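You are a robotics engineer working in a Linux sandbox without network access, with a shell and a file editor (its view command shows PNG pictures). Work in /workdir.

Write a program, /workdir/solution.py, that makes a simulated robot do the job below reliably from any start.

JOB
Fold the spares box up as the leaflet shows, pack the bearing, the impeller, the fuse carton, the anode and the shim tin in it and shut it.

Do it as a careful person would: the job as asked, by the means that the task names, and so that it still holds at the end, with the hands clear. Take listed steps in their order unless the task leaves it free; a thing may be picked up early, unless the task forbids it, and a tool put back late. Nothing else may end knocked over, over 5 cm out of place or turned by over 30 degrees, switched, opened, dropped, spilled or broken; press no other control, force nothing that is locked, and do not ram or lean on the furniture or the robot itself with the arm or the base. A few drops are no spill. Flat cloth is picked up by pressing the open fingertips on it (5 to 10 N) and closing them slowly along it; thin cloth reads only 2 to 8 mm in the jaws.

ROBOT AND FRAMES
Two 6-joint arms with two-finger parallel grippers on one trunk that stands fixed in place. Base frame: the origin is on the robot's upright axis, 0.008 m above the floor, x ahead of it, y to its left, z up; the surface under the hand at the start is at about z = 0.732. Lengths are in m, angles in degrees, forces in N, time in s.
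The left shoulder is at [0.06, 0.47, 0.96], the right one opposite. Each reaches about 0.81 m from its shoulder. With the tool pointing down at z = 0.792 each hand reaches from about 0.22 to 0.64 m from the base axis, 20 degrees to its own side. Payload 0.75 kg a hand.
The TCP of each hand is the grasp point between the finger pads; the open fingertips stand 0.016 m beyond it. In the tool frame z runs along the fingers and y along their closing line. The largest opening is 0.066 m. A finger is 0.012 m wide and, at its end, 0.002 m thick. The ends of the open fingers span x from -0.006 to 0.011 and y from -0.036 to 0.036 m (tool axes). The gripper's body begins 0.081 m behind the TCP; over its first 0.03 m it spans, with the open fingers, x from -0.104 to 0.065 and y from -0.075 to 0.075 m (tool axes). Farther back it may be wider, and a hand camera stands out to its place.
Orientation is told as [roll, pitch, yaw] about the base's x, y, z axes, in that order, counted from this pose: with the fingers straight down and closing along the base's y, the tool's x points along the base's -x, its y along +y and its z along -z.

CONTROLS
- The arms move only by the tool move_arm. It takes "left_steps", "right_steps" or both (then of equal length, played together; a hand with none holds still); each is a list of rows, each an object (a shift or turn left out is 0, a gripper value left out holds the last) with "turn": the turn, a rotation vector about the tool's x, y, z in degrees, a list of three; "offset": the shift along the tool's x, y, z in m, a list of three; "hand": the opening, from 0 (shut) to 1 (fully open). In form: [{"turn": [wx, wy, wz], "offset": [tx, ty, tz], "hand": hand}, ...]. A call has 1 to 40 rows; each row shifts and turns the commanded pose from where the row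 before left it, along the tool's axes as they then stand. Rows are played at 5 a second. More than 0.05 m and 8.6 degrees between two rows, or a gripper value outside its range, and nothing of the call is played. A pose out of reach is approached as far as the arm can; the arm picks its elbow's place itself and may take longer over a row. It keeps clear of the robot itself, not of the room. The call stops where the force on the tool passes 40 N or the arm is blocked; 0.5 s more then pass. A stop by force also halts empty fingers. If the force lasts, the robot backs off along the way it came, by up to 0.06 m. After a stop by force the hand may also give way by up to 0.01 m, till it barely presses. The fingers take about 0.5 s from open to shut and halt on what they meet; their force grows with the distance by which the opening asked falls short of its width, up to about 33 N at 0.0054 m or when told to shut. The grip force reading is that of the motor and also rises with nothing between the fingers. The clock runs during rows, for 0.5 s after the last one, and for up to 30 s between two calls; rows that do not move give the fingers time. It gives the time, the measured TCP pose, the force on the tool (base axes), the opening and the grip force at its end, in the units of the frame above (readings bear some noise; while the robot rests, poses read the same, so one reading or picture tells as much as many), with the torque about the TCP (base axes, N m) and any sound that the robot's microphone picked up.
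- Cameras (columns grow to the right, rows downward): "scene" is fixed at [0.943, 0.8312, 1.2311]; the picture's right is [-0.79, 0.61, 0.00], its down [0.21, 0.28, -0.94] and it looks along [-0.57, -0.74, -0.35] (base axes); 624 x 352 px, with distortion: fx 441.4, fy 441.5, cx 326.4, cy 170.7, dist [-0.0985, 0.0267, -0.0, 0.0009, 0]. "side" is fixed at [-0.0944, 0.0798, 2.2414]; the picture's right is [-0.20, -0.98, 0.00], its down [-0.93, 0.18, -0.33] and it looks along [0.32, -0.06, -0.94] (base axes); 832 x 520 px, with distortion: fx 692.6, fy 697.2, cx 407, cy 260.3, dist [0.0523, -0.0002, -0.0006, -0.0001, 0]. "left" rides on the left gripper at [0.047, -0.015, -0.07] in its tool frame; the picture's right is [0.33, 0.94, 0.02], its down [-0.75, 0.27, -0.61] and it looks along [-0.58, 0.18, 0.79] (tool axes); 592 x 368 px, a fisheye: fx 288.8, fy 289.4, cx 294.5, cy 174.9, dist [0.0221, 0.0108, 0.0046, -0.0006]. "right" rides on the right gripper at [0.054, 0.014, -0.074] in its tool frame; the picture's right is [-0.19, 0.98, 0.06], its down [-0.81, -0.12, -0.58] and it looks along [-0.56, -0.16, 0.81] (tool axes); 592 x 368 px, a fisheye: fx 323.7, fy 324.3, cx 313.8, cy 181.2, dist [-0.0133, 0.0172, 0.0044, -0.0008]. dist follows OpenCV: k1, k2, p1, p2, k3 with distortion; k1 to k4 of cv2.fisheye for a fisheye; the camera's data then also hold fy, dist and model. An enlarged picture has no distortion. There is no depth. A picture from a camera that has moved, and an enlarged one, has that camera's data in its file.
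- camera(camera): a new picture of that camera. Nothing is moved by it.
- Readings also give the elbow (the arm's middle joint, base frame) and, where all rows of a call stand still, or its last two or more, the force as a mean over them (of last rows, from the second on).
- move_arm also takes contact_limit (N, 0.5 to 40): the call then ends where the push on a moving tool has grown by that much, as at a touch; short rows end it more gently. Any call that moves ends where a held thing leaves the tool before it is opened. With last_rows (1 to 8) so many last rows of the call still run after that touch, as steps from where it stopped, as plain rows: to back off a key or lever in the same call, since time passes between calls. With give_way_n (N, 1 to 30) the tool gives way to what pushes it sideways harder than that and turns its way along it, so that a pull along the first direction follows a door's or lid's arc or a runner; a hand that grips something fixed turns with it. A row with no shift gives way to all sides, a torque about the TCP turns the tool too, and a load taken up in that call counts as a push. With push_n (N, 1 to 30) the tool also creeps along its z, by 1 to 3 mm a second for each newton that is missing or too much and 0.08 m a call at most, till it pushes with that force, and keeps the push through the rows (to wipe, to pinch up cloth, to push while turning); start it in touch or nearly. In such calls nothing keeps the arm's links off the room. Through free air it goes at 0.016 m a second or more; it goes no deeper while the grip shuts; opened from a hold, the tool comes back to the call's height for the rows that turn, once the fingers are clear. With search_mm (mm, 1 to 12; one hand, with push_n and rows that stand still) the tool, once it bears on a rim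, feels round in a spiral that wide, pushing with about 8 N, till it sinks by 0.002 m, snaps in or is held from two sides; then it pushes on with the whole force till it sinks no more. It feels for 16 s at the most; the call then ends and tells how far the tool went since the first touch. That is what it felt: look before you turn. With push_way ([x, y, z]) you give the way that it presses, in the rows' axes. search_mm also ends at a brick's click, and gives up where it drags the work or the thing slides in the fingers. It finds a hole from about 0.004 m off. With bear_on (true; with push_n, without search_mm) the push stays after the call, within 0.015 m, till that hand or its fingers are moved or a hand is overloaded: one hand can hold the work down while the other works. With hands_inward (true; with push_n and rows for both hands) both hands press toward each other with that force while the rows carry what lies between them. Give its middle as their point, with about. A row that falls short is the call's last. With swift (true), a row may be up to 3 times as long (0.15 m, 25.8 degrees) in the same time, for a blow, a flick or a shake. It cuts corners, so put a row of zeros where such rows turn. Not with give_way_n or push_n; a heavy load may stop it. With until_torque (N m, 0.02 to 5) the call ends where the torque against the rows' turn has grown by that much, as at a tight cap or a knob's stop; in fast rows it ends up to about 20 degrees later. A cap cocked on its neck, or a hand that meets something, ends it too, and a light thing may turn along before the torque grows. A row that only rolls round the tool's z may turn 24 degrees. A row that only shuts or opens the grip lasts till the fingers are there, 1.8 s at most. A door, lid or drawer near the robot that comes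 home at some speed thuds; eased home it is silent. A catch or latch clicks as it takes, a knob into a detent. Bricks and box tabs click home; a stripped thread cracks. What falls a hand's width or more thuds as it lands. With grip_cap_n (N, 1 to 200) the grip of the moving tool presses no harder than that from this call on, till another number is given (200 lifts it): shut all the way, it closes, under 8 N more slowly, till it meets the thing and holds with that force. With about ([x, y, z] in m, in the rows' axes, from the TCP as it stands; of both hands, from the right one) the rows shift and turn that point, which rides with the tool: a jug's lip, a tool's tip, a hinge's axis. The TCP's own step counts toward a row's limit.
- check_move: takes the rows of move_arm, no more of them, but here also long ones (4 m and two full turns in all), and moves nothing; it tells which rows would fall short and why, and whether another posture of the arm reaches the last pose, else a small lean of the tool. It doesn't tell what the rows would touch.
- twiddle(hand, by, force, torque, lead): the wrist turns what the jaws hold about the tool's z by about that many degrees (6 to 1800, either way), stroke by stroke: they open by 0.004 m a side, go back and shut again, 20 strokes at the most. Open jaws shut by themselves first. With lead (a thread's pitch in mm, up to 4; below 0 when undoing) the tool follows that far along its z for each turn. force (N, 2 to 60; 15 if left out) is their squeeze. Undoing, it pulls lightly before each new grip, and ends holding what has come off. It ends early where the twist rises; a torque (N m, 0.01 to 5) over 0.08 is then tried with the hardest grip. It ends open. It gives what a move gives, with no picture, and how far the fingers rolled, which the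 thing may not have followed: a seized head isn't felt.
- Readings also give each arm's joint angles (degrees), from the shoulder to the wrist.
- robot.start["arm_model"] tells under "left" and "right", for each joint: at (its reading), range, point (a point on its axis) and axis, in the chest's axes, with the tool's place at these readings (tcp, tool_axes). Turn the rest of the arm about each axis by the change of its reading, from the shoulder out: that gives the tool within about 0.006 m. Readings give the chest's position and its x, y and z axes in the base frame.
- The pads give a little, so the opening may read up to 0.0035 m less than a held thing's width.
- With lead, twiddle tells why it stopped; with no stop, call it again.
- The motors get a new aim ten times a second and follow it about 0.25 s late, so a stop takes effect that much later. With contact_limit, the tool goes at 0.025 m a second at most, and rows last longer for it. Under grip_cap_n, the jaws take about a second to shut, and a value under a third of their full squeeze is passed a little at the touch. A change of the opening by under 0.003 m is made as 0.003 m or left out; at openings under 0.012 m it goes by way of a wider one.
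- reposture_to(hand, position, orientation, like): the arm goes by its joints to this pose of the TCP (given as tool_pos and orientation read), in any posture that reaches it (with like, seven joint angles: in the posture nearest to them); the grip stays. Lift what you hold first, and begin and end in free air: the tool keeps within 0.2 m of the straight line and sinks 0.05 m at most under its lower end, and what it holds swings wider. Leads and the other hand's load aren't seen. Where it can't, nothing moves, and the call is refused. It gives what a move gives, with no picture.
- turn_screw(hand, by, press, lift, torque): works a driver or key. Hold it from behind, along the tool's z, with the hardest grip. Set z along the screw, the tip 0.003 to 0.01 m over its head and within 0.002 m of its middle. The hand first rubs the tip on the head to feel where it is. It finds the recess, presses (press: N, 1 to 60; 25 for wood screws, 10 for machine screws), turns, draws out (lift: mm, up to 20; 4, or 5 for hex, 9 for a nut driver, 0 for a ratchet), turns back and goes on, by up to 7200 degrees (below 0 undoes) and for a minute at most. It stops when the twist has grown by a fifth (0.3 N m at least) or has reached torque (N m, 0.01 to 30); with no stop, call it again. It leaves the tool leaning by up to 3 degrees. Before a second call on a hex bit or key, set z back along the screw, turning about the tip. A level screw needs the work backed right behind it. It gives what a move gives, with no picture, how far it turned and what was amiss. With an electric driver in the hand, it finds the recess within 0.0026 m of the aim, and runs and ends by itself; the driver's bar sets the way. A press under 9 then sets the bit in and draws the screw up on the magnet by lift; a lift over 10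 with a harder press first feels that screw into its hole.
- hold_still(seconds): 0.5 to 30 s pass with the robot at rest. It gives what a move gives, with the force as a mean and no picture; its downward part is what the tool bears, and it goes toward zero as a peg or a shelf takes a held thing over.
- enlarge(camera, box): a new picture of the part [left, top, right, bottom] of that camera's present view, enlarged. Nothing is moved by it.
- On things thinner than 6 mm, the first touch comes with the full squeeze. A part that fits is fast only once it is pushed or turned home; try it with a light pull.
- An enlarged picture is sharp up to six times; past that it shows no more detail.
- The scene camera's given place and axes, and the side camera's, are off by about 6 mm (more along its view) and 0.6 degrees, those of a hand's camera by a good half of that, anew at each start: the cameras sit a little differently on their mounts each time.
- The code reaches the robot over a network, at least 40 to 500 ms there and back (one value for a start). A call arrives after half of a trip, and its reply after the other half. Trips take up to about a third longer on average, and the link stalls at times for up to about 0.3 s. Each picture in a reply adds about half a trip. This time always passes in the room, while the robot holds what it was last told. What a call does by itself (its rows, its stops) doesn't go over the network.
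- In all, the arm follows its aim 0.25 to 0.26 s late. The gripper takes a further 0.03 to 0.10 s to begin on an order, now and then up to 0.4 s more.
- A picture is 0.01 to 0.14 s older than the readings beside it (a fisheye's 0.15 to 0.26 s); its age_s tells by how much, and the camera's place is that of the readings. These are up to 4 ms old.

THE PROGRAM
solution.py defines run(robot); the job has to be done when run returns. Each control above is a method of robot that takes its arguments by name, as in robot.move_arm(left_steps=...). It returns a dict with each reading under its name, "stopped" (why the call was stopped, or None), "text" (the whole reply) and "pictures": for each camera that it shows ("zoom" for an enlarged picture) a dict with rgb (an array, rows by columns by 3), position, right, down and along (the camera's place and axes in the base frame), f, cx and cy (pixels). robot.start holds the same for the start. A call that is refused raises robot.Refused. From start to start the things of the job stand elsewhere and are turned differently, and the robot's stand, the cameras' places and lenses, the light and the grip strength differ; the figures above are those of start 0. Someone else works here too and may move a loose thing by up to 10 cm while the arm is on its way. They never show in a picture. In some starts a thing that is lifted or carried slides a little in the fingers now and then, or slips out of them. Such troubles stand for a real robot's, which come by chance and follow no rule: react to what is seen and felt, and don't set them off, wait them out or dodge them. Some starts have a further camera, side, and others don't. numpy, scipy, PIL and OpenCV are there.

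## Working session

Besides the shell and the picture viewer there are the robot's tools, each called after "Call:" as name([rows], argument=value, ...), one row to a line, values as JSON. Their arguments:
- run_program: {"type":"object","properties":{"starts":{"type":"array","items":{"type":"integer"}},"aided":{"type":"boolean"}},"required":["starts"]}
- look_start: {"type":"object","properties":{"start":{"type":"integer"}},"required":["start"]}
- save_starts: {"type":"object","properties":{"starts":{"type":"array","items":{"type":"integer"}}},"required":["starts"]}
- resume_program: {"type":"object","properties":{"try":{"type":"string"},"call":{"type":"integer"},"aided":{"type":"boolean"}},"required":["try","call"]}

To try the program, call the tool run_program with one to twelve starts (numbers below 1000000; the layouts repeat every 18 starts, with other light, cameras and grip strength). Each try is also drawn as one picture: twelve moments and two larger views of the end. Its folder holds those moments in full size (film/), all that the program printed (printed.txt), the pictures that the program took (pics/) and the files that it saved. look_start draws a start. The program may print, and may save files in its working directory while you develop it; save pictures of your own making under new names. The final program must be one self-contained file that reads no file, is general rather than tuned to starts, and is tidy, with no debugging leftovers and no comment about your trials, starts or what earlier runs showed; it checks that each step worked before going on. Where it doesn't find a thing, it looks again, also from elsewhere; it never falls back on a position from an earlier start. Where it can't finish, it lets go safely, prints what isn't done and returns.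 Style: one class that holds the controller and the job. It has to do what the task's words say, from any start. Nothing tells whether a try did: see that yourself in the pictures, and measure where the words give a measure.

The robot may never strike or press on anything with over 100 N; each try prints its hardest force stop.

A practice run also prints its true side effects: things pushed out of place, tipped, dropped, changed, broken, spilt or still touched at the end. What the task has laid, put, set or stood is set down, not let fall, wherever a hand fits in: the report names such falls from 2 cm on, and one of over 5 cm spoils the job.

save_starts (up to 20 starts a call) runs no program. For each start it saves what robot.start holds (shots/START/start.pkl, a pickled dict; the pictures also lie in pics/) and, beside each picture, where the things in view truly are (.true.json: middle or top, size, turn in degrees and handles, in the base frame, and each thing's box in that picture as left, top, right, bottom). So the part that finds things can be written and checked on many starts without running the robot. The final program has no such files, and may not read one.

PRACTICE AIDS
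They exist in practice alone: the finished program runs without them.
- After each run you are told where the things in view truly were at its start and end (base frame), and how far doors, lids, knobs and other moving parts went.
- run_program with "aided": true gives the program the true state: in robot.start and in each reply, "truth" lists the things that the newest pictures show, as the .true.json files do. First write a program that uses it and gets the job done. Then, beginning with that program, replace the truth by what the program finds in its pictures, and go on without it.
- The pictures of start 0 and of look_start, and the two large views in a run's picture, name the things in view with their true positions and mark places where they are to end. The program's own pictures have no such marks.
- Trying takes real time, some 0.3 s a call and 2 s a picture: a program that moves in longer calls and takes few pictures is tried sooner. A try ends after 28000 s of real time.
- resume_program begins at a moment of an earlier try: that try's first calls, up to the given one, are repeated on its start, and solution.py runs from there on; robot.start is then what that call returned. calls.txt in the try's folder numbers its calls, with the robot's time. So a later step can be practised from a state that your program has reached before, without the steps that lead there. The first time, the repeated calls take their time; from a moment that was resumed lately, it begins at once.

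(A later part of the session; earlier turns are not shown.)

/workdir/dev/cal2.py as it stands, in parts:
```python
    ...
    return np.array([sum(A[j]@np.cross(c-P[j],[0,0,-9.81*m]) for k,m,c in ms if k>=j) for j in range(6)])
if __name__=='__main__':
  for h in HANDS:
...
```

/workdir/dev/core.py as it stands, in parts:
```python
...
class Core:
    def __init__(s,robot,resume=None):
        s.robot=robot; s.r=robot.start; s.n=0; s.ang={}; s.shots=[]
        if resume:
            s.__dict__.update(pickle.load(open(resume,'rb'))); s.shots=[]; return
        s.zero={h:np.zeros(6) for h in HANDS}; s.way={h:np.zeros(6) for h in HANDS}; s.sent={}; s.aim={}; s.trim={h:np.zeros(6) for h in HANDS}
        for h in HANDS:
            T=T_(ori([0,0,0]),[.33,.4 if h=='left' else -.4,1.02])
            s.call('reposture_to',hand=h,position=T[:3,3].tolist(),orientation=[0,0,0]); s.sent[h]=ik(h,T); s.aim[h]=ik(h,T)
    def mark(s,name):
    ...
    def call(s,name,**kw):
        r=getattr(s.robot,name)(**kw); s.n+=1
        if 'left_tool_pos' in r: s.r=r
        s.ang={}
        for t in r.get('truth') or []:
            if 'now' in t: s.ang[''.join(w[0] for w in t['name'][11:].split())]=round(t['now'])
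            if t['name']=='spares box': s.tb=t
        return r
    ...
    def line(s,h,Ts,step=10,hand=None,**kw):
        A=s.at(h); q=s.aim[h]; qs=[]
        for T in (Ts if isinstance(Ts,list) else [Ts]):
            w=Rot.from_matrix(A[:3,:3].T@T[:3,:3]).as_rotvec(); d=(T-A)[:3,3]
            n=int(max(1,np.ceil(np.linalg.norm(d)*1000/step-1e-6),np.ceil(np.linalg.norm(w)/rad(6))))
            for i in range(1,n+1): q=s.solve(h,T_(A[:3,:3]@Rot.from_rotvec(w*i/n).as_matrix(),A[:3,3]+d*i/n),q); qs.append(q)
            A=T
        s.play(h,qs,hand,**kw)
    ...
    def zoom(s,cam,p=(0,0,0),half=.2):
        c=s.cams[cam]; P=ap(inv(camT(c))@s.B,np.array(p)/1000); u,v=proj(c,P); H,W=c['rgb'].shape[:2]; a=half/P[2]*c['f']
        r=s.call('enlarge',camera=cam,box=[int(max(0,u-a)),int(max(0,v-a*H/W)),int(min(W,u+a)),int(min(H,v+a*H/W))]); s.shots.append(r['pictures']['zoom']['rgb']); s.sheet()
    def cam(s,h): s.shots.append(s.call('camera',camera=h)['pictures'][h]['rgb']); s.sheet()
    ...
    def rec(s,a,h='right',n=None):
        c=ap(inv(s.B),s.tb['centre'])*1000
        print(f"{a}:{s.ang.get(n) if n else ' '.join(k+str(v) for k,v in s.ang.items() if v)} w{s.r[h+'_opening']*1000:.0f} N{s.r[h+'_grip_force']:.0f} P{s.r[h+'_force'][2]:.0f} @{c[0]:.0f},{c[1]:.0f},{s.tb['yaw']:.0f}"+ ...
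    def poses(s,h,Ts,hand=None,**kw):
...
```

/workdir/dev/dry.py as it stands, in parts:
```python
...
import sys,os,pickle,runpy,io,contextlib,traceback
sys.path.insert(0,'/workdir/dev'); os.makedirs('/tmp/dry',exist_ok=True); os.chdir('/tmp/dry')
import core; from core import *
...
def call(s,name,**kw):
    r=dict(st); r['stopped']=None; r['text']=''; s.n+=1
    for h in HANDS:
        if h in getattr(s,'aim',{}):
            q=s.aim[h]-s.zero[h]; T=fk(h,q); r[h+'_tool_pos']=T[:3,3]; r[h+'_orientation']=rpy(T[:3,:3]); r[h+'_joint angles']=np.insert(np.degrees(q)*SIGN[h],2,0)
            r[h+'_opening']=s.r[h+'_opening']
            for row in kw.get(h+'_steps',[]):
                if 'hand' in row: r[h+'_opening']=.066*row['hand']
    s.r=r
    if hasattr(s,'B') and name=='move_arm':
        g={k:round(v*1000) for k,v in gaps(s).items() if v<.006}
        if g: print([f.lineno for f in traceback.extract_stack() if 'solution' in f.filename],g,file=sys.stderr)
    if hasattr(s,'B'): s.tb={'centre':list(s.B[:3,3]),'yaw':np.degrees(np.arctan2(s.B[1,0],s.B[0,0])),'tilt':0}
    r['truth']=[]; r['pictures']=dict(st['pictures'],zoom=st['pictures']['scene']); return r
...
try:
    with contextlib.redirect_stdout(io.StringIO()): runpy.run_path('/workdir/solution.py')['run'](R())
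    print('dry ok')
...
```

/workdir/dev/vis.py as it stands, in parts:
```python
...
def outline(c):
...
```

View /tmp/m.png

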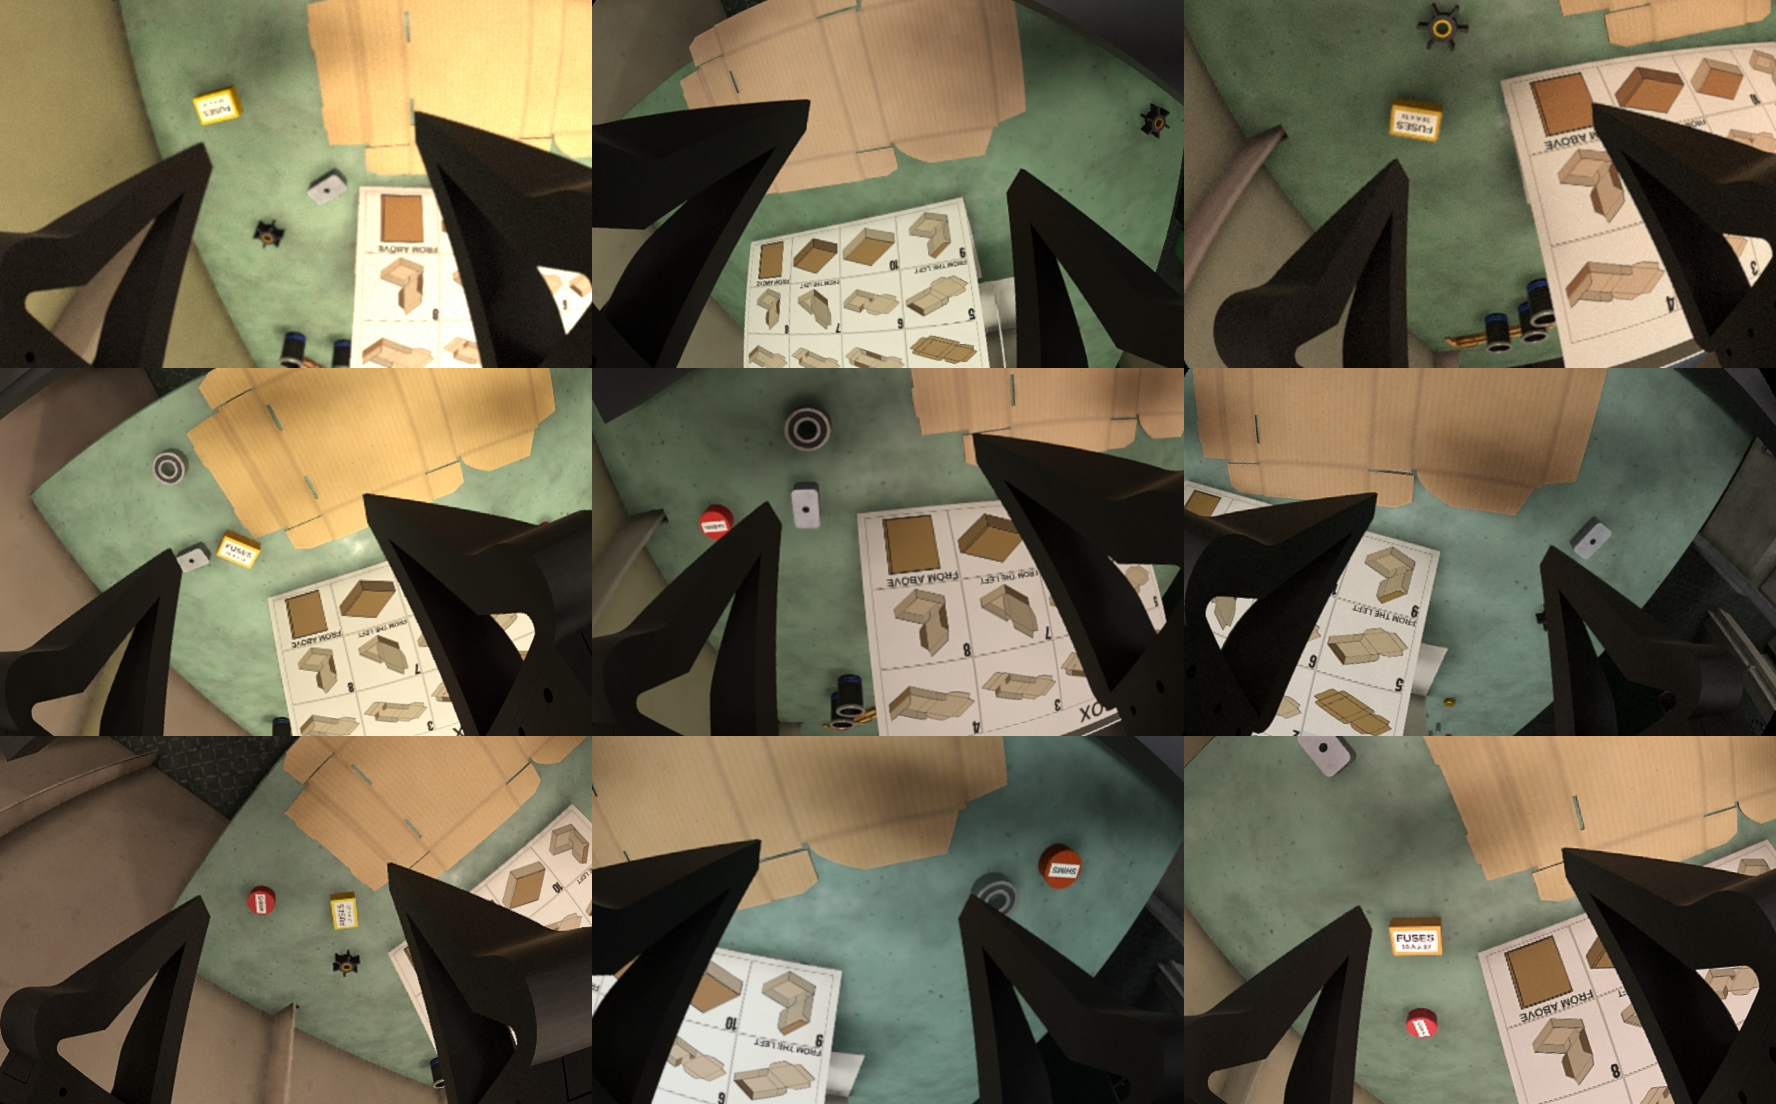

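```bash
mkdir -p /workdir/src; cd /workdir; cat > src/a_head.py <<'E'
"""Fold the spares box, pack the five spares in it and shut it.

Lengths are in mm and angles in degrees, except in the calls to the robot.
Box frame: origin in the middle of the base panel, +X away from the robot, +Y toward the lid.
Hand frame: origin between the fingertips, z toward the wrist, y along the closing line.
"""
from itertools import product

import cv2
import numpy as np
from scipy.ndimage import map_coordinates
from scipy.optimize import least_squares
from scipy.spatial.transform import Rotation

LEFT, RIGHT = HANDS = ("left", "right")
OTHER = {LEFT: RIGHT, RIGHT: LEFT}
SIDES = {1: "far", -1: "near"}


# ---------------------------------------------------------------- geometry

def sin(a):
    return np.sin(np.radians(a))


def cos(a):
    return np.cos(np.radians(a))


def atan2(y, x):
    return np.degrees(np.arctan2(y, x))


def norm(v):
    return np.linalg.norm(v, axis=-1)


def unit(v):
    return v / (norm(v)[..., None] + 1e-12)


def at(x=0, y=0, z=0):
    place = np.stack(np.broadcast_arrays(x, y, z), -1)
    frame = np.zeros(place.shape[:-1] + (4, 4)) + np.eye(4)
    frame[..., :3, 3] = place
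    return frame


def turn(axis, angle):
    frame = np.zeros(np.shape(angle) + (4, 4)) + np.eye(4)
    i, j = (axis + 1) % 3, (axis + 2) % 3
    frame[..., i, i] = frame[..., j, j] = cos(angle)
    frame[..., j, i] = sin(angle)
    frame[..., i, j] = -sin(angle)
    return frame


def rx(angle):
    return turn(0, angle)


def ry(angle):
    return turn(1, angle)


def rz(angle):
    return turn(2, angle)


def inv(frame):
    return np.linalg.inv(frame)


def apply(frame, points):
    """Points (n, 3) of one frame or of many, in the parent frame."""
    return np.asarray(points, float) @ np.swapaxes(frame[..., :3, :3], -1, -2) + frame[..., None, :3, 3]


def from_vector(v):
    frame = at(*v[:3])
    frame[:3, :3] = Rotation.from_rotvec(v[3:], degrees=True).as_matrix()
    return frame


def to_vector(frame):
    spin = Rotation.from_matrix(frame[..., :3, :3]).as_rotvec(degrees=True)
    return np.concatenate([frame[..., :3, 3], spin], -1)


def yaw(frame):
    return atan2(frame[..., 1, 0], frame[..., 0, 0])


def tool(x, y, z, lean_x=0, lean_y=0, heading=0, finger=0):
    """Hand pose with the point `finger` of its closing line at x, y, z and the wrist leaning toward +X, +Y."""
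    return at(x, y, z) @ rx(np.negative(lean_y)) @ ry(lean_x) @ rz(heading) @ at(0, np.negative(finger), 0)


def beyond(points, low, high):
    """Signed distance of points from a block."""
    out = np.maximum(low - points, points - high)
    return norm(np.maximum(out, 0)) + np.minimum(out.max(-1), 0)


# ---------------------------------------------------------------- the arms

SHOULDER = {LEFT: (60, 470, 960), RIGHT: (60, -470, 960)}
UPPER_ARM, FOREARM, WRIST_TO_TCP = (59.55, 0, 300), 300, 199.74
JOINT_SIGN = {LEFT: np.array([-1, 1, 1, -1, 1, -1]), RIGHT: np.ones(6)}
# The lower bounds of elbow and wrist keep the arm off its singular postures.
JOINT_LOW, JOINT_HIGH = np.array([-170, -100, 24, -170, 12, -170]), np.array([170, 66, 172, 170, 123, 170])
TCP_TO_HAND = at(4, 0, 16) @ ry(180)
JAWS = 66
SHOULDER_STIFFNESS = 5200  # N mm a degree
PLATE = np.array([[-400, -700, 0], [170, 700, 833]])  # the robot's own mounting plate
HOME = {LEFT: at(300, 400, 1010), RIGHT: at(300, -400, 1010)}
# Balls (x, y, z, radius) round one finger, and round the rest of the hand.
FINGER_BALLS = np.array([(0, 1, 4, 4), (2, 5, 18, 8), (4, 10, 35, 12), (7, 14, 60, 17)])
HAND_BALLS = np.array([(x, y, 101, 9) for x in (-7, 15) for y in (-66, 66)]
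                      + [(4, y, 111, 20) for y in (-55, -28, 0, 28, 55)]
                      + [(4, 0, 141, 33), (4, 0, 181, 30), (86, 0, 121, 32), (49, 0, 131, 22)])
FINGER_HULL = np.array([(-5, -1, -1), (6, -1, -1), (-5, 2, -1), (6, 2, -1), (-12, 3, 50), (-12, 25, 50),
                        (24, 3, 50), (24, 25, 50), (-20, 4, 72), (-20, 28, 72), (28, 4, 72), (28, 28, 72)])


def links(hand, q):
    """Frames of the elbow, the wrist and the hand for joint angles (..., 6)."""
    q = np.moveaxis(q, -1, 0)
    elbow = at(*SHOULDER[hand]) @ rz(q[0]) @ ry(q[1]) @ at(*UPPER_ARM) @ ry(q[2])
    wrist = elbow @ at(z=FOREARM) @ rz(q[3])
    return elbow, wrist, wrist @ ry(q[4]) @ rz(q[5]) @ at(z=WRIST_TO_TCP) @ TCP_TO_HAND


def forward(hand, q):
    return links(hand, q)[2]


def joints(hand, pose):
    """Joint angles for hand poses; out of reach, the elbow's goes on below its range."""
    flange = pose @ inv(at(z=WRIST_TO_TCP) @ TCP_TO_HAND)
    x, y, z = np.moveaxis(flange[..., :3, 3] - SHOULDER[hand], -1, 0)
    upper, crank = np.hypot(UPPER_ARM[0], UPPER_ARM[2]), atan2(UPPER_ARM[0], UPPER_ARM[2])
    c = (x * x + y * y + z * z - upper ** 2 - FOREARM ** 2) / (2 * upper * FOREARM)
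    bend = np.degrees(np.arccos(np.clip(c, -1, 1)))
    waist = atan2(y, x)
    shoulder = atan2(np.hypot(x, y), z) - atan2(FOREARM * sin(bend), upper + FOREARM * cos(bend)) - crank
    m = ry(-shoulder - bend - crank) @ rz(-waist) @ flange
    return np.stack([waist, shoulder, bend + crank - 60 * np.maximum(c - 1, 0),
                     atan2(m[..., 1, 2], m[..., 0, 2]), np.degrees(np.arccos(np.clip(m[..., 2, 2], -1, 1))),
                     atan2(m[..., 2, 1], -m[..., 2, 0])], -1)


def lag(hand, q, way):
    """How far gravity and friction leave each joint from its command, after it has moved that way."""
    elbow, wrist, pose = links(hand, q)
    outward = np.array([cos(q[0]), sin(q[0]), 0]) / 1000
    e, w, g = elbow[:3, 3], wrist[:3, 3], apply(pose, [(24, 0, 113)])[0]
    masses = [(.545, e), (.73, e + .625 * (w - e)), (.705, g)]
    at_shoulder, at_elbow = (9.81 * sum(m * (p - o) @ outward for m, p in masses) for o in (SHOULDER[hand], e))
    at_wrist = np.cross(g - w, [0, 0, -.0069])
    middle = [0, .35 + .152 * at_shoulder, .09 * at_elbow,
              1.3 * wrist[:3, 2] @ at_wrist, .4 * wrist[:3, 1] @ at_wrist, 0]
    return middle - way * [.16, .64 + .074 * at_shoulder, .33 + .06 * at_elbow, .22, .3, .22]


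def balls(hand, q, opening):
    """Centres and radii of balls round the fingers (the first eight), the hand and the forearm."""
    elbow, _, pose = links(hand, q)
    finger = FINGER_BALLS + [0, opening / 2, 0, 0]
    lens = [(-52, 15 if hand == RIGHT else -15, 102, 22)]
    own = np.vstack([finger, finger * [1, -1, 1, 1], HAND_BALLS, lens])
    arm = np.array([(0, 0, z, 33) for z in range(FOREARM, 0, -50)])
    return np.concatenate([apply(pose, own[:, :3]), apply(elbow, arm[:, :3])], -2), np.r_[own[:, 3], arm[:, 3]]


# ---------------------------------------------------------------- the blank

def mirrored(half):
    return half + [(-x, y) for x, y in half[::-1]]


def blank_panels():
    """name: parent, its crease (x, y, direction in which the panel leaves it), convex pieces of its outline."""
    tab = [(35.5, -180), (71, -180), (71, -185.2), (69, -188), (37.2, -188), (35.5, -185.2)]
    panels = {
        "base": (None, (0, 0, 0), [mirrored([(96.6, -81.8), (96.6, 81.7)])]),
        "front wall": ("base", (0, -81.8, -90), [mirrored([(98.1, -131.7), (98.1, -81.8)])]),
        "wall top": ("front wall", (0, -130.6, -90), [mirrored([(94.2, -137.4), (94.2, -130.6)])]),
        "inner wall": ("wall top", (0, -137.4, -90),
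                       [mirrored([(91.2, -185.2), (94, -137.4)]), tab, [(-x, y) for x, y in tab]]),
        "back wall": ("base", (0, 81.7, 90), [mirrored([(96.7, 81.7), (96.7, 131.7)])]),
        "lid": ("back wall", (0, 130.9, 90), [mirrored([(93, 130.9), (93, 284.8)])]),
        "flap": ("lid", (0, 283.8, 90), [mirrored([(87.5, 283.8), (75.7, 325.3)])])}
    for g, name in SIDES.items():
        def flip(outline):
            return [[(g * x, y) for x, y in outline]]
        side, outward = name + " side", 90 - 90 * g
        panels[side] = ("base", (g * 96.6, 0, outward), flip([(96.6, -79), (145.8, -79), (145.8, 79), (96.6, 79)]))
        panels[name + " front ear"] = (side, (0, -78.2, -90), flip(
            [(100, -138.6), (133.8, -138.6), (143.8, -119), (143.8, -78.2), (100, -78.2)]))
        panels[name + " back ear"] = (side, (0, 78.3, 90), flip(
            [(100, 78.3), (143.8, 78.3), (143.8, 115.3), (133.8, 135.1), (100, 135.1)]))
        panels[name + " wing"] = ("lid", (g * 92, 0, outward), flip(
            [(92, 137.5), (100.5, 139), (108.5, 144.4), (117, 154), (125, 166.5), (133, 182.5), (133, 262), (92, 278)]))
    return panels


PANELS = blank_panels()
CREASE = {name: at(x, y) @ rz(a) for name, (_, (x, y, a), _) in PANELS.items()}
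FROM_CREASE = {name: inv(frame) for name, frame in CREASE.items()}
PIECES = [(name, np.array([(x, y, z) for z in (-1.5, 1.5) for x, y in outline]))
          for name, (_, _, outlines) in PANELS.items() for outline in outlines]
LEAFLET_SIZE, LEAFLET_LEAN = (420, 300), 30


def panel_frames(angles):
    """For each panel, the frame that takes its points from the flat blank to the folded box."""
    frames = {}
    for name, (parent, _, _) in PANELS.items():
        frames[name] = frames.get(parent, np.eye(4))
        if angles.get(name):
            frames[name] = frames[name] @ CREASE[name] @ ry(-angles[name]) @ FROM_CREASE[name]
    return frames


def prisms(frame, angles):
    frames = panel_frames(angles)
    return [apply(frame @ frames[name], corners) for name, corners in PIECES]


def box_distance(points, angles):
    """Distance of points (box frame) from the nearest panel."""
    frames = panel_frames(angles)
    return np.min([beyond(apply(inv(frames[name]), points), corners.min(0), corners.max(0))
                   for name, corners in PIECES], 0)


# ---------------------------------------------------------------- the hand cameras

def project(picture, points):
    x, y, z = np.moveaxis(points, -1, 0)
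    k, r = picture["dist"], np.hypot(x, y) + 1e-9
    t = np.minimum(np.arctan2(r, z), 1.7)
    s = t * (1 + k[0] * t ** 2 + k[1] * t ** 4 + k[2] * t ** 6 + k[3] * t ** 8) / r
    return np.stack([picture["cx"] + picture["f"] * x * s, picture["cy"] + picture["fy"] * y * s], -1)


def rays(picture, pixels):
    if not len(pixels):
        return np.zeros((0, 3))
    matrix = np.array([[picture["f"], 0, picture["cx"]], [0, picture["fy"], picture["cy"]], [0, 0, 1]])
    flat = cv2.fisheye.undistortPoints(np.array(pixels, float)[:, None], matrix, np.array(picture["dist"], float))
    return unit(np.c_[flat[:, 0], np.ones(len(flat))])


def outside(sights, solids):
    """Angle (radians) by which each ray passes outside the outline of convex prisms; negative inside."""
    nearest = np.full(len(sights), np.inf)
    for size in {len(corners) for corners in solids}:
        corners = unit(np.array([c for c in solids if len(c) == size]))
        ring = np.arange(size // 2)
        ahead = np.roll(ring, 1)
        planes = unit(np.cross(corners[:, np.r_[ring, ring + size // 2, ring]],
                               corners[:, np.r_[ahead, ahead + size // 2, ring + size // 2]]))
        planes = np.concatenate([planes, -planes], 1)
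        reach = (planes @ np.swapaxes(corners, 1, 2)).max(2)
        bounding = np.argsort(reach, 1)[:, :size // 2 + 2, None]
        gaps = np.take_along_axis(planes, bounding, 1) @ sights.T - np.take_along_axis(reach[..., None], bounding, 1)
        nearest = np.minimum(nearest, gaps.max(1).min(0))
    return nearest


def on_plane(camera, sights, height):
    """Where rays meet a level plane."""
    way = sights @ camera[:3, :3].T
    return camera[:3, 3] + way * ((camera[2, 3] - height) / np.maximum(-way[:, 2], .02))[:, None]


def grow(mask, size):
    return cv2.dilate(mask.astype("u1"), cv2.getStructuringElement(cv2.MORPH_ELLIPSE, (size, size))) > 0


def shrink(mask, size):
    return ~grow(~mask, size)


E
cat > src/b_motion.py <<'E'
class SparesBox:
    """The controller and the job. A step that goes wrong raises RuntimeError."""

    def __init__(self, robot):
        self.robot, self.reply = robot, robot.start
        self.aim, self.sent = {}, {}  # joint angles meant, and joint angles commanded for them
        self.way = {hand: np.zeros(6) for hand in HANDS}  # the way each joint moved last
        self.trim = {hand: 0 for hand in HANDS}  # extra shoulder command of a pressing hand
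        self.adrift = set(HANDS)  # hands whose commanded pose is known only roughly
        self.clicks = 0
        self.zero = {hand: np.zeros(6) for hand in HANDS}  # true joint angles less their readings
        self.mount = {hand: np.eye(4) for hand in HANDS}  # true place of each camera in its given one
        self.backlash = {hand: np.array([.1, 0, 0, .23, .15, .65]) for hand in HANDS}
        self.colours = {}
        self.box, self.leaflet, self.spares = None, None, {}
        self.angles = dict.fromkeys(PANELS, 0.)

    # ------------------------------------------------------------ moving

    def call(self, name, **arguments):
        reply = getattr(self.robot, name)(**arguments)
        if "left_tool_pos" in reply:
            self.reply = reply
        self.clicks += sum(line.count("click") for line in reply["text"].splitlines() if line.startswith("heard"))
        return reply

    def opening(self, hand):
        return 1000 * self.reply[hand + "_opening"]

    def read_pose(self, hand):
        roll, pitch, heading = self.reply[hand + "_orientation"]
        place = 1000 * np.array(self.reply[hand + "_tool_pos"])
        return at(*place) @ rz(heading) @ ry(pitch) @ rx(roll) @ ry(180) @ TCP_TO_HAND

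    def slack_side(self, hand, q):
        """Which flank of its backlash each joint lies on."""
        return np.tanh(lag(hand, q, self.way[hand]) / .1)

    def true_joints(self, hand):
        q = joints(hand, self.read_pose(hand))
        return q + self.zero[hand] + self.backlash[hand] * self.slack_side(hand, q)

    def reached(self, hand):
        return inv(self.box) @ forward(hand, self.true_joints(hand))

    def aimed(self, hand):
        return inv(self.box) @ forward(hand, self.aim[hand])

    def command(self, hand, q):
        read = q - self.zero[hand] - self.backlash[hand] * self.slack_side(hand, q)
        return read - lag(hand, q, self.way[hand]) + [0, self.trim[hand], 0, 0, 0, 0]

    def anchor(self, hand, q):
        """Give the arm an absolute command in free air, since rows only tell changes."""
        tcp = forward(hand, q) @ inv(TCP_TO_HAND)
        orientation = Rotation.from_matrix((tcp @ ry(180))[:3, :3]).as_euler("xyz", degrees=True)
        self.call("reposture_to", hand=hand, position=(tcp[:3, 3] / 1000).tolist(), orientation=orientation.tolist(),
                  like=np.insert(q * JOINT_SIGN[hand], 2, 0).tolist())
        self.sent[hand], self.way[hand] = q, np.zeros(6)
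        self.aim[hand] = q + self.zero[hand] + lag(hand, q, self.way[hand])
        self.adrift.discard(hand)

    def rows_to(self, hand, command, opening):
        whole = to_vector(inv(forward(hand, self.sent[hand])) @ forward(hand, command))
        count = 1 + int(max(norm(whole[:3]) / 45, norm(whole[3:]) / 8))
        tcps = forward(hand, np.linspace(self.sent[hand], command, count + 1)) @ inv(TCP_TO_HAND)
        self.sent[hand] = command
        grip = {} if opening is None else {"hand": float(np.clip(opening / JAWS, 0, 1))}
        return [{"offset": (v[:3] / 1000).tolist(), "turn": v[3:].tolist(), **grip}
                for v in to_vector(inv(tcps[:-1]) @ tcps[1:])]

    def play(self, hand, path, openings=None, **options):
        """Move through joint angles, a row each, with commands that allow for the joints' lag."""
        waiting = []
        for q, opening in zip(path, np.broadcast_to(openings, len(path))):
            change = q - self.aim[hand]
            way = np.where(np.abs(change) > .01, np.sign(change), self.way[hand])
            if self.trim[hand]:
                way[1] = 1
            reverses = way[1] != self.way[hand][1] and abs(change[1]) > .17
            self.way[hand] = way
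            if reverses:
                waiting.append((self.command(hand, self.aim[hand]), opening))
            waiting.append((self.command(hand, q), opening))
            self.aim[hand] = q
        while waiting:
            rows, owners = [], []
            for index, (command, opening) in enumerate(waiting):
                if len(rows) > 34:
                    break
                rows += self.rows_to(hand, command, opening)
                owners += [index] * (len(rows) - len(owners))
            stopped = self.call("move_arm", **{hand + "_steps": rows}, **options)["stopped"]
            if not stopped:
                waiting = waiting[owners[-1] + 1:]
                continue
            # A stop resets the commands of both hands to where they are.
            for each in HANDS:
                self.sent[each] = joints(each, self.read_pose(each))
                self.adrift.add(each)
            if "left the tool" not in stopped:
                self.aim[hand], self.trim[hand] = self.true_joints(hand), 0
                raise RuntimeError(stopped)
            self.play(OTHER[hand], [self.aim[OTHER[hand]]])
            row = next((int(word) for word in stopped.split() if word.isdigit()), 1)
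            waiting = waiting[owners[min(max(row, 1), len(owners)) - 1]:]

    def go(self, hand, poses, openings=None, step=12, **options):
        """Move in straight lines through poses of the box frame; a list of openings goes with the poses."""
        poses = np.reshape(poses, (-1, 4, 4))
        last, path, marks = self.aimed(hand), [], [0]
        for pose in poses:
            change = to_vector(inv(last) @ pose)
            count = int(max(1, np.ceil(norm(change[:3]) / step - .01), np.ceil(norm(change[3:]) / 6.5)))
            path += [last @ from_vector(change * (i + 1) / count) for i in range(count)]
            marks.append(len(path))
            last = pose
        if np.ndim(openings):
            openings = np.interp(np.arange(len(path)) + 1, marks, np.r_[openings[0], openings])
        path = joints(hand, self.box @ np.array(path))
        if self.joint_room(hand, path).min() < -18 or np.abs(np.diff([self.aim[hand], *path], axis=0)).max() > 60:
            raise RuntimeError(f"the {hand} hand does not reach")
        self.play(hand, path, openings, **options)

    def grip(self, hand, opening, force=200):
        self.play(hand, [self.aim[hand]], opening, grip_cap_n=force)
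        return self.opening(hand)

    def set_press(self, hand, force):
        """Press down by the shoulder alone from the next move on; a lower Cartesian aim would drag the card."""
        lever = norm((forward(hand, self.aim[hand])[:3, 3] - SHOULDER[hand])[:2])
        self.trim[hand] = force * lever / SHOULDER_STIFFNESS + .3 if force else 0

    def press(self, hand, force):
        self.set_press(hand, force)
        self.play(hand, [self.aim[hand]])

    def rise(self, hand, height, opening=None):
        self.set_press(hand, 0)
        pose = self.aimed(hand)
        self.go(hand, at(z=max(height - pose[2, 3], 0)) @ pose, opening, step=20)

    # ------------------------------------------------------------ planning

    def joint_room(self, hand, q):
        read = q - self.zero[hand]
        return 3 * np.minimum(read - JOINT_LOW, JOINT_HIGH - read).min(-1)

    def leaflet_distance(self, points):
        width, height = LEAFLET_SIZE
        return beyond(apply(inv(self.leaflet @ ry(LEAFLET_LEAN)), points), (0, -width / 2, -20), (200, width / 2, height))

    def room(self, hand, q, opening=JAWS, alone=True, off_box=False):
        """Least margin of the arm at these joint angles: to its limits, the robot, the top and what stands there."""
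        centres, radii = balls(hand, q, opening)
        height = centres[..., 2] - self.box[2, 3]
        commanded, _ = balls(hand, q - self.zero[hand], opening)
        gaps = [beyond(centres, *PLATE) - 4, beyond(commanded, *PLATE) - 18,
                np.where(np.arange(len(radii)) < 8, np.inf, height)]
        if self.leaflet is not None:
            gaps.append(self.leaflet_distance(centres))
        for place in self.spares.values():
            gaps.append(np.maximum(norm(centres[..., :2] - place[:2, 3]) - 28, height - 21))
        if off_box:
            gaps += [height, box_distance(apply(inv(self.box), centres), self.angles)]
        if not alone:
            others, sizes = balls(OTHER[hand], self.aim[OTHER[hand]], self.opening(OTHER[hand]))
            gaps.append((norm(centres[..., None, :] - others) - sizes).min(-1) - 10)
        return np.minimum((np.min(gaps, 0) - radii).min(-1), self.joint_room(hand, q))

    def merits(self, hand, paths, boxes, opening=JAWS, **context):
        """Margin of each path (choices, poses) with the box at each place, less a little for later choices."""
        q = joints(hand, boxes[..., None, None, :, :] @ paths)
        margin = self.room(hand, q, opening, **context).min(-1)
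        wraps = np.abs(np.diff(q, axis=-2)).max((-1, -2), initial=0) > 150
        return np.minimum(margin, 25) - 100 * wraps - np.linspace(0, 5, len(paths))

    def choose(self, hand, path, choices, opening=JAWS):
        """The arguments for which `path` leaves the arm the most room."""
        choices = list(choices)
        merits = self.merits(hand, np.array([path(*choice) for choice in choices]), self.box, opening, alone=False)
        if merits.max() < -15:
            raise RuntimeError(f"no room for the {hand} hand")
        return choices[merits.argmax()]

    def travel(self, hand, pose, opening=JAWS):
        """Go to a pose of the box frame through free air, over the top if the direct way is not clear."""
        self.set_press(hand, 0)
        ends = [forward(hand, self.aim[hand]), self.box @ pose]
        routes = []
        for lift, via in product((0, 40, 90, 150), ([], [HOME[hand]])):
            level = max(end[2, 3] for end in ends) + lift - 40
            raised = [at(z=max(level - end[2, 3], 0)) @ end for end in ends] if lift else []
            stops = joints(hand, np.array(ends[:1] + raised[:1] + via + raised[1:] + ends[1:]))
            path = np.vstack([np.linspace(a, b, 2 + int(norm((b - a) * [2, 2, 1.5, 1, 1, 1]) / 7))[1:]
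                              for a, b in zip(stops, stops[1:])])
            margin = self.room(hand, np.vstack([stops[:1], path]), max(opening or 0, self.opening(hand)),
                               alone=False, off_box=True)
            routes.append((min(margin.min() - min(margin[0], margin[-1], 15), 0) - .1 * len(path), path))
        path = max(routes, key=lambda route: route[0])[1]
        if hand in self.adrift:
            try:
                self.anchor(hand, self.sent[hand])
            except self.robot.Refused:
                pass
        self.play(hand, path, opening)

    def park(self, hand):
        if norm(forward(hand, self.aim[hand])[:3, 3] - HOME[hand][:3, 3]) > 30:
            self.travel(hand, inv(self.box) @ HOME[hand])

E
cat > src/c_see.py <<'E'
    # ------------------------------------------------------------ seeing

    def snap(self, hand):
        """A picture of the hand's camera, with what is needed to place it."""
        picture = dict(self.call("camera", camera=hand)["pictures"][hand])
        u, _, v = np.linalg.svd(np.column_stack([picture["right"], picture["down"], picture["along"]]))
        given = at(*1000 * np.array(picture["position"]))
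        given[:3, :3] = u @ v
        q = joints(hand, self.read_pose(hand))
        picture.update(hand=hand, q=q, slack=self.slack_side(hand, q), opening=self.opening(hand),
                       seat=inv(self.read_pose(hand)) @ given)
        return picture

    def camera(self, picture):
        hand = picture["hand"]
        q = picture["q"] + self.zero[hand] + self.backlash[hand] * picture["slack"]
        return forward(hand, q) @ picture["seat"] @ self.mount[hand]

    def fingers(self, picture):
        """Mask of the hand's own fingers."""
        mask = np.zeros(picture["rgb"].shape[:2], "u1")
        for g in SIDES:
            corners = (FINGER_HULL + [0, picture["opening"] / 2, 0]) * [1, g, 1]
            corners = np.linspace(corners[:, None], corners[None], 5).reshape(-1, 3)
            pixels = project(picture, apply(inv(picture["seat"] @ self.mount[picture["hand"]]), corners))
            cv2.fillConvexPoly(mask, cv2.convexHull(pixels.round().astype("i4")), 1)
        return grow(mask, 7)

    @staticmethod
    def tints(picture):
        """Smoothed picture, its redness (against green) and its warmth (red against blue)."""
        smooth = cv2.GaussianBlur(picture["rgb"].astype("f4"), (0, 0), .8) + 4
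        return smooth, np.log(smooth[..., 0] / smooth[..., 1]), np.log(smooth[..., 0] / smooth[..., 2])

    def learn_colours(self, picture):
        """How the top and the card look to this camera: the two tints that fill the work area."""
        smooth, redness, warmth = self.tints(picture)
        rows, columns = np.nonzero(~self.fingers(picture) & (smooth.max(2) > 50))
        x, y, _ = on_plane(self.camera(picture), rays(picture, np.c_[columns, rows]), self.box[2, 3]).T
        near = (x > 200) & (x < 480) & (np.abs(y) < 400)
        rows, columns = rows[near], columns[near]
        red = redness[rows, columns]
        top, card = np.percentile(red, [10, 90])
        for _ in range(5):
            is_card = red > (top + card) / 2
            top, card = np.median(red[~is_card]), np.median(red[is_card])
        self.colours[picture["hand"]] = top, card, np.median(warmth[rows, columns][is_card])

    def label(self, picture):
        """Add masks of card and top to a picture, and the rays to the edges between them."""
        smooth, redness, warmth = self.tints(picture)
        top_red, card_red, card_warmth = self.colours[picture["hand"]]
        share, clear = (redness - top_red) / (card_red - top_red), ~self.fingers(picture)
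        card = grow(shrink(clear & (share > .6) & (warmth > .6 * card_warmth) & (smooth[..., 0] > 42), 3), 3)
        top = clear & (share < .3) & (smooth[..., 1] > 30)
        rows, columns = np.nonzero(card & ~shrink(card, 3) & grow(shrink(top, 3), 11) & shrink(clear, 9))
        keep = slice(None, None, 1 + len(rows) // 450)
        rows, columns = rows[keep], columns[keep]
        signal = smooth[..., 0] - .7 * np.exp(top_red) * smooth[..., 1]
        across = unit(np.stack([cv2.Sobel(signal, -1, i, 1 - i, ksize=5)[rows, columns] for i in (1, 0)], -1))
        samples = np.c_[columns, rows][:, None] + np.arange(-3, 3.01, .25)[:, None] * across[:, None]
        profile = map_coordinates(signal, [samples[..., 1], samples[..., 0]], mode="nearest")
        steepest = samples[np.arange(len(samples)), np.gradient(profile, axis=1).argmax(1)]
        picture.update(card=card, top=top, clear=clear, edges=rays(picture, steepest))
        return picture

    def from_above(self, picture, image, points):
        """Values of an image at points (rows, columns, 3) of the base frame; 0 outside it."""
        pixels = project(picture, apply(inv(self.camera(picture)), points)).astype("f4")
        return cv2.remap(image.astype("f4"), pixels[..., 0], pixels[..., 1], cv2.INTER_LINEAR)

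    def search_blank(self, pictures):
        """Rough place of the flat blank, by matching its outline on a map of the top."""
        cell, height = 5, self.box[2, 3]
        xs, ys = np.arange(-200, 1000, cell), np.arange(-800, 800, cell)
        points = np.stack(np.broadcast_arrays(xs, ys[:, None], height), -1)
        seen = np.clip(sum(self.from_above(p, p["card"] * 1. - p["top"], points) for p in pictures), -1, 1)
        matches = []
        for angle in range(-60, 61, 3):
            shape = np.zeros((161, 161), "u1")
            for corners in prisms(rz(angle), {}):
                cv2.fillConvexPoly(shape, cv2.convexHull((corners[:, :2] / cell + 80).round().astype("i4")), 1)
            score = cv2.matchTemplate(seen, (2. * shape - grow(shape, 17)).astype("f4"), cv2.TM_CCORR)
            row, column = np.unravel_index(score.argmax(), score.shape)
            matches.append((score.max(), at(xs[column + 80], ys[row + 80], height) @ rz(angle)))
        return max(matches, key=lambda match: match[0])[1]

    def locate_camera(self, picture, blank):
        """Fit the camera's pose over the flat blank; tells whether the outline matched."""
        guess, flat = inv(blank) @ self.camera(picture), prisms(np.eye(4), {})

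        def misses(x, sights):
            view = inv(guess @ from_vector(x))
            return picture["f"] * outside(sights, [apply(view, corners) for corners in flat])

        x = np.zeros(6)
        for scale, stiffness in ((12, 25), (4, 8), (1.5, 1), (.5, .1)):
            sights = picture["edges"][np.abs(misses(x, picture["edges"])) < 4 * scale + 3]
            if len(sights) < 60:
                return False
            fit = least_squares(lambda v: np.r_[misses(v, sights), stiffness * v / [20, 20, 20, 3.5, 3.5, 3.5]], x,
                                loss="cauchy", f_scale=scale, x_scale=[4, 4, 4, 1, 1, 1], max_nfev=25)
            x = fit.x
        spread = 2 * inv(fit.jac.T @ fit.jac) + np.diag([.4, .4, .4, .15, .15, .15]) ** 2
        picture.update(over_blank=guess @ from_vector(x), weight=np.linalg.cholesky(inv(spread)).T)
        return np.mean(np.abs(fit.fun) < 1) > .75

    def calibrate(self, pictures):
        """Joint offsets, backlash, camera mounts and the blank's place from located pictures of the blank."""
        prior = np.r_[np.zeros(12), .1, 0, 0, .23, .15, .65]
        spread = np.r_[[3] * 6, 4, 4, 4, .45, .45, .45, .05, .01, .01, .1, .1, .3]
        height = self.box[2, 3]

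        def misses(x):
            self.box = at(*x[:3]) @ rz(x[3])
            parts = [[(x[2] - height) / 10]]
            for hand, v in zip(HANDS, x[4:].reshape(2, -1)):
                self.zero[hand], self.mount[hand], self.backlash[hand] = v[:6], from_vector(v[6:12]), v[12:]
                parts.append((v - prior) / spread)
            parts += [p["weight"] @ to_vector(inv(self.box @ p["over_blank"]) @ self.camera(p)) for p in pictures]
            return np.concatenate(parts)

        now = [np.r_[self.zero[hand], to_vector(self.mount[hand]), self.backlash[hand]] for hand in HANDS]
        fit = least_squares(misses, np.r_[self.box[:3, 3], yaw(self.box), now[0], now[1]], loss="soft_l1",
                            f_scale=2, x_scale=np.r_[10, 10, 10, 2, spread, spread], max_nfev=30)
        return np.median(np.abs(misses(fit.x)[37:]))

    def calibration_poses(self, hand, taken, count):
        """Views of the blank whose postures differ most from each other and from those taken."""
        random = np.random.default_rng(0)
        n = 3000
        turned = tool(0, 0, 0, random.uniform(-35, 25, n), random.uniform(-15, 50, n) * (1 if hand == LEFT else -1),
                      random.uniform(-180, 180, n))
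        poses = at(random.uniform(-150, 150, n), random.uniform(-250, 350, n), random.uniform(70, 170, n)) @ turned
        corners = np.vstack(prisms(np.eye(4), {}))
        corners = corners[(np.abs(corners[:, 0]) > 125) | (corners[:, 1] < -184) | (corners[:, 1] > 300)]
        corners = corners[apply(self.box, corners)[:, 0] > PLATE[1, 0] + 20]
        columns, rows = np.moveaxis(project(taken[0], apply(inv(poses @ taken[0]["seat"]), corners)), -1, 0)
        in_view = map_coordinates(taken[0]["clear"] * 1., [rows, columns], order=0)
        both_sides = np.minimum(in_view @ (corners[:, 0] > 0), in_view @ (corners[:, 0] < 0))
        q = joints(hand, self.box @ poses)
        good = (self.room(hand, q, alone=False) > 35) & (in_view.sum(1) >= 36) & (both_sides >= 6)
        poses, q = poses[good], q[good] * [2.5, 2, 1.5, 1, 1, .6]
        known, picks = [p["q"] * [2.5, 2, 1.5, 1, 1, .6] for p in taken], []
        for _ in range(min(count, len(q))):
            picks.append(norm(q[:, None] - np.array(known)).min(1).argmax())
            known.append(q[picks[-1]])
        return poses[sorted(picks, key=lambda i: q[i, 5])]

    def find_leaflet(self, pictures):
        """The leaflet's foot: the straight line on the top beyond which there is white paper."""
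        feet = []
        for picture in pictures:
            smooth = self.tints(picture)[0]
            paper = shrink(picture["clear"] & ~picture["top"] & ~picture["card"]
                           & (smooth[..., 2] > 1.3 * np.median(smooth[..., 2][picture["top"]])), 3)
            rows, columns = np.nonzero(grow(paper, 5) & ~grow(paper, 3) & grow(picture["top"], 7))
            feet.append(on_plane(self.camera(picture), rays(picture, np.c_[columns, rows]), self.box[2, 3]))
        feet = np.vstack(feet)
        x, y, _ = apply(inv(self.box), feet).T
        feet = feet[(x > 100) & (x < 330) & (y > -400) & (y < 500)]
        lines = []
        for angle in yaw(self.box) + np.arange(-30, 30.1, .5):
            depth, along, _ = apply(rz(-angle), feet).T
            cells = np.histogram2d(depth, along, [np.arange(200, 900, 2), np.arange(-900, 600, 10)])[0] > 0
            filled = cv2.blur(cv2.dilate(cells.astype("f4"), np.ones((3, 1))), (LEAFLET_SIZE[0] // 10, 3))
            row, column = np.unravel_index(filled.argmax(), filled.shape)
            lines.append((filled.max(), rz(angle) @ at(201 + 2 * row, 10 * column - 900, self.box[2, 3])))
        share, foot = max(lines, key=lambda line: line[0])
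        return foot if share > .3 else None

    def survey(self):
        """Find the blank and the leaflet, and calibrate both arms on the blank's outline."""
        self.box = at(z=732)
        for hand in HANDS:
            self.anchor(hand, joints(hand, HOME[hand]))
        pictures, located = [], []
        for hand, g in ((LEFT, 1), (RIGHT, -1)):
            own = []
            for x, y, heading in ((420, 330, 0), (400, 110, -10), (260, 80, 0), (280, 330, -25)):
                self.travel(hand, inv(self.box) @ tool(x, g * y, 1000, 0, g * 8, g * heading))
                own.append(self.snap(hand))
            self.learn_colours(own[2])
            blank = self.search_blank([self.label(picture) for picture in own])
            located += [picture for picture in own if self.locate_camera(picture, blank)]
            pictures += own
        if len({picture["hand"] for picture in located}) < 2:
            raise RuntimeError("the blank is not to be seen")
        self.box = blank
        self.calibrate(located)
        self.leaflet = self.find_leaflet(pictures)
        for hand in HANDS:
            for pose in self.calibration_poses(hand, [p for p in pictures if p["hand"] == hand], 9):
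                self.travel(hand, pose)
                pictures.append(self.label(self.snap(hand)))
                if self.locate_camera(pictures[-1], self.box):
                    located.append(pictures[-1])
            self.park(hand)
            misfit = self.calibrate(located)
        self.leaflet = self.find_leaflet(pictures)
        self.pictures, self.misfit, self.nloc = pictures, misfit, len(located)

E
cat > build.py <<'E'
"""src/*.py -> main.py (and with 'final' -> solution.py)"""
import glob,sys
s=''.join(open(f).read() for f in sorted(glob.glob('/workdir/src/*.py'))).rstrip()+'\n'
open('/workdir/main.py','w').write(s)
if 'final' in sys.argv: open('/workdir/solution.py','w').write(s)
E
cat > dev/wrap.py <<'E'
"""dev subclass: truth logging, checkpoints"""
import sys,pickle,time,traceback; sys.path.insert(0,'/workdir')
from main import *
import main
from PIL import Image
np.set_printoptions(suppress=True,linewidth=200,precision=1)
TN={'left side':'near side','right side':'far side','left front ear':'near front ear','right front ear':'far front ear','left back ear':'near back ear','right back ear':'far back ear','left lid wing':'near wing','right lid wing':'far wing','lid flap':'flap'}
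short=lambda n:''.join(w[0] for w in n.split()) if n not in('far wing','near wing','flap') else {'far wing':'fW','near wing':'nW','flap':'fl'}[n]
class Dev(SparesBox):
    def __init__(s,robot,resume=None):
        super().__init__(robot); s.n=0; s.true={}; s.tt={}
        if resume: s.__dict__.update(pickle.load(open(resume,'rb')))
        s.pics=[]; s.t0=time.time(); s.logf=open('log.txt','w'); s.eat(robot.start)
    def log(s,*a): print(*a,file=s.logf,flush=True)
    def eat(s,r):
        s.fresh={}
        for t in r.get('truth') or []:
            s.tt[t['name']]=t
            if 'now' in t: n=t['name'][11:]; s.true[TN.get(n,n)]=s.fresh[TN.get(n,n)]=t['now']
    def err(s):
        t=s.tt.get('spares box')
        if t is None or s.box is None: return ''
        e=apply(inv(s.box),[1000*np.array(t['centre'])])[0]
        return f"@{e[0]:.0f},{e[1]:.0f},{e[2]:.0f},{t['yaw']-yaw(s.box):.0f}"+(f" tilt{t['tilt']}" if t['tilt'] else '')
    def call(s,name,**kw):
        old=dict(s.true); r=super().call(name,**kw); s.n+=1; s.eat(r)
        if name in('move_arm','reposture_to'):
            h=LEFT if 'left_steps' in kw or kw.get('hand')==LEFT else RIGHT
            fs=[f.name for f in traceback.extract_stack() if f.filename.endswith(('main.py','solution.py')) and f.name not in('call','play','run','attempt','<lambda>','work')]
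            extra=[l[:150] for l in r['text'].split('\n') if not l.startswith(('left','right','time_s','chest')) and l.strip() and 'stopped: None' not in l]
            ch=' '.join(f"{short(k)}{v:.0f}" for k,v in s.fresh.items() if abs(v-old.get(k,0))>=1.5)
            s.log(s.n,h[0],'/'.join(fs[-2:]),s.reached(h)[:3,3].round().astype(int),f"w{s.opening(h):.0f} N{r[h+'_grip_force']:.0f} P{r[h+'_force'][2]:.0f}",ch,s.err(),*extra)
        return r
    def snap(s,h):
        p=super().snap(h); p.update(n=s.n,true=dict(s.true),tt=dict(s.tt),box=s.box,angles=dict(s.angles)); s.pics.append(p); return p
    def mark(s,name):
        pickle.dump({k:v for k,v in s.__dict__.items() if k not in('robot','pics','logf','pictures')},open(name+'.pkl','wb'))
        pickle.dump([{k:v for k,v in p.items() if k not in('card','top','clear')} for p in s.pics],open('pics.pkl','wb'))
        s.log('MARK',name,s.n,f"t={s.reply['time_s']:.0f} real={time.time()-s.t0:.0f}")
def load(run,name):
    """offline: state + pictures"""
    import glob,os
    d=glob.glob(f'/workdir/runs/{run:03d}_*')[0]; s=Dev.__new__(Dev); s.__dict__.update(pickle.load(open(f'{d}/{name}.pkl','rb'))); s.logf=sys.stdout
    s.pics=pickle.load(open(d+'/pics.pkl','rb')); s.dir=d; return s
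def overlay(s,p,box=None,angles=None):
    im=p['rgb'].copy(); view=inv(s.camera(p))@(s.box if box is None else box)
    for c in prisms(view,s.angles if angles is None else angles):
        c=c[len(c)//2:]; pts=np.linspace(c,np.roll(c,-1,0),8,axis=1).reshape(-1,3); cv2.polylines(im,[(project(p,pts)*8).astype('i4')],True,(0,0,255),1,cv2.LINE_AA,3)
    if 'edges' in p:
        for u,v in project(p,p['edges']).round().astype(int): im[np.clip(v,0,367),np.clip(u,0,591)]=(255,0,0)
    if s.leaflet is not None:
        c=apply(inv(s.camera(p))@s.leaflet@ry(30),[(0,-210,0),(0,210,0),(0,210,300),(0,-210,300)]); pts=np.linspace(c,np.roll(c,-1,0),20,axis=1).reshape(-1,3); cv2.polylines(im,[(project(p,pts)*8).astype('i4')],True,(255,0,255),1,cv2.LINE_AA,3)
    return im
def sheet(ims,name='/tmp/m.png',n=3,scale=1):
    ims=[cv2.resize(i,None,fx=scale,fy=scale,interpolation=cv2.INTER_AREA) for i in ims]; ims+=[ims[0]*0]*(-len(ims)%n)
    Image.fromarray(np.vstack([np.hstack(ims[k:k+n]) for k in range(0,len(ims),n)])).save(name)
E
python3 build.py; cat > solution.py <<'E'
import sys; sys.path.insert(0,'/workdir/dev')
from wrap import *
def run(robot):
    s=Dev(robot)
    try: s.survey(); print(s.nloc,round(s.misfit,2),s.err(),s.zero)
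    finally: s.mark('survey')
E
cat > dev/fake.py <<'E'
"""kinematic stand-in for the robot (no physics): replays hand pictures rendered from the model"""
import sys,os,pickle; sys.path.insert(0,'/workdir/dev')
from wrap import *
class Fake:
    class Refused(Exception): pass
    def __init__(s,k=9):
        s.start=pickle.load(open(f'/workdir/shots/{k}/start.pkl','rb')); s.start['text']=''; b=SparesBox(s); s.T={h:b.read_pose(h)@inv(TCP_TO_HAND) for h in HANDS}; s.w={h:.066 for h in HANDS}; s.seat={}; s.t=0
        for h in HANDS:
            p=s.start['pictures'][h]; C=at(*1000*np.array(p['position'])); C[:3,:3]=np.column_stack([p['right'],p['down'],p['along']]); s.seat[h]=inv(s.T[h])@C
        s.box=at(381,-103,742.6)@rz(20.6)
    def state(s):
        r={'text':'','stopped':None,'time_s':s.t,'pictures':{}}
        for h in HANDS:
            r.update({h+'_tool_pos':s.T[h][:3,3]/1000,h+'_orientation':Rotation.from_matrix((s.T[h]@ry(180))[:3,:3]).as_euler('xyz',degrees=True),h+'_opening':s.w[h],h+'_grip_force':10,h+'_force':[0,0,0]})
        return r
    def reposture_to(s,hand,position,orientation,like=None):
        a,b,c=orientation; s.T[hand]=at(*1000*np.array(position))@rz(c)@ry(b)@rx(a)@ry(180); return s.state()
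    def move_arm(s,left_steps=None,right_steps=None,**kw):
        for h,rows in((LEFT,left_steps),(RIGHT,right_steps)):
            assert rows is None or 1<=len(rows)<=40
            for r in rows or []:
                assert norm(np.array(r['offset']))<.05 and norm(np.array(r['turn']))<8.6
                s.T[h]=s.T[h]@from_vector(np.r_[1000*np.array(r['offset']),r['turn']]); s.w[h]=.066*r.get('hand',s.w[h]/.066); s.t+=.2
        s.t+=.8; return s.state()
    def hold_still(s,seconds): return s.state()
    def camera(s,camera):
        p=dict(s.start['pictures'][camera]); C=s.T[camera]@s.seat[camera]; v,u=np.mgrid[:368,:592]
        d=outside(rays(p,np.c_[u.ravel(),v.ravel()]),prisms(inv(C)@s.box,{})).reshape(368,592)*p['f']; a=np.clip(.5-d,0,1)[...,None]
        p.update(rgb=(a*[200,150,100]+(1-a)*[90,120,95]).astype('u1'),position=C[:3,3]/1000,right=C[:3,0],down=C[:3,1],along=C[:3,2]); r=s.state(); r['pictures']={camera:p}; return r
if __name__=='__main__':
    import runpy; os.makedirs('/tmp/dry',exist_ok=True); os.chdir('/tmp/dry'); runpy.run_path('/workdir/solution.py')['run'](Fake())
E
time python3 dev/fake.py; tail -5 /tmp/dry/log.txt
```

```text
26 0.1  {'left': array([ 0.,  0., -0., -0., -0.,  0.]), 'right': array([-0.,  0., -0.,  0., -0., -0.])}
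52 r survey/travel [ 129 -242  175] w66 N10 P0  
54 r survey/travel [-20 230 200] w66 N10 P0  
56 r survey/travel [  78 -173  147] w66 N10 P0  
58 r park/travel [-182 -250  273] w66 N10 P0  
MARK survey 58 t=158 real=8
real	0m8.501s
user	0m12.892s
sys	0m1.116s
```

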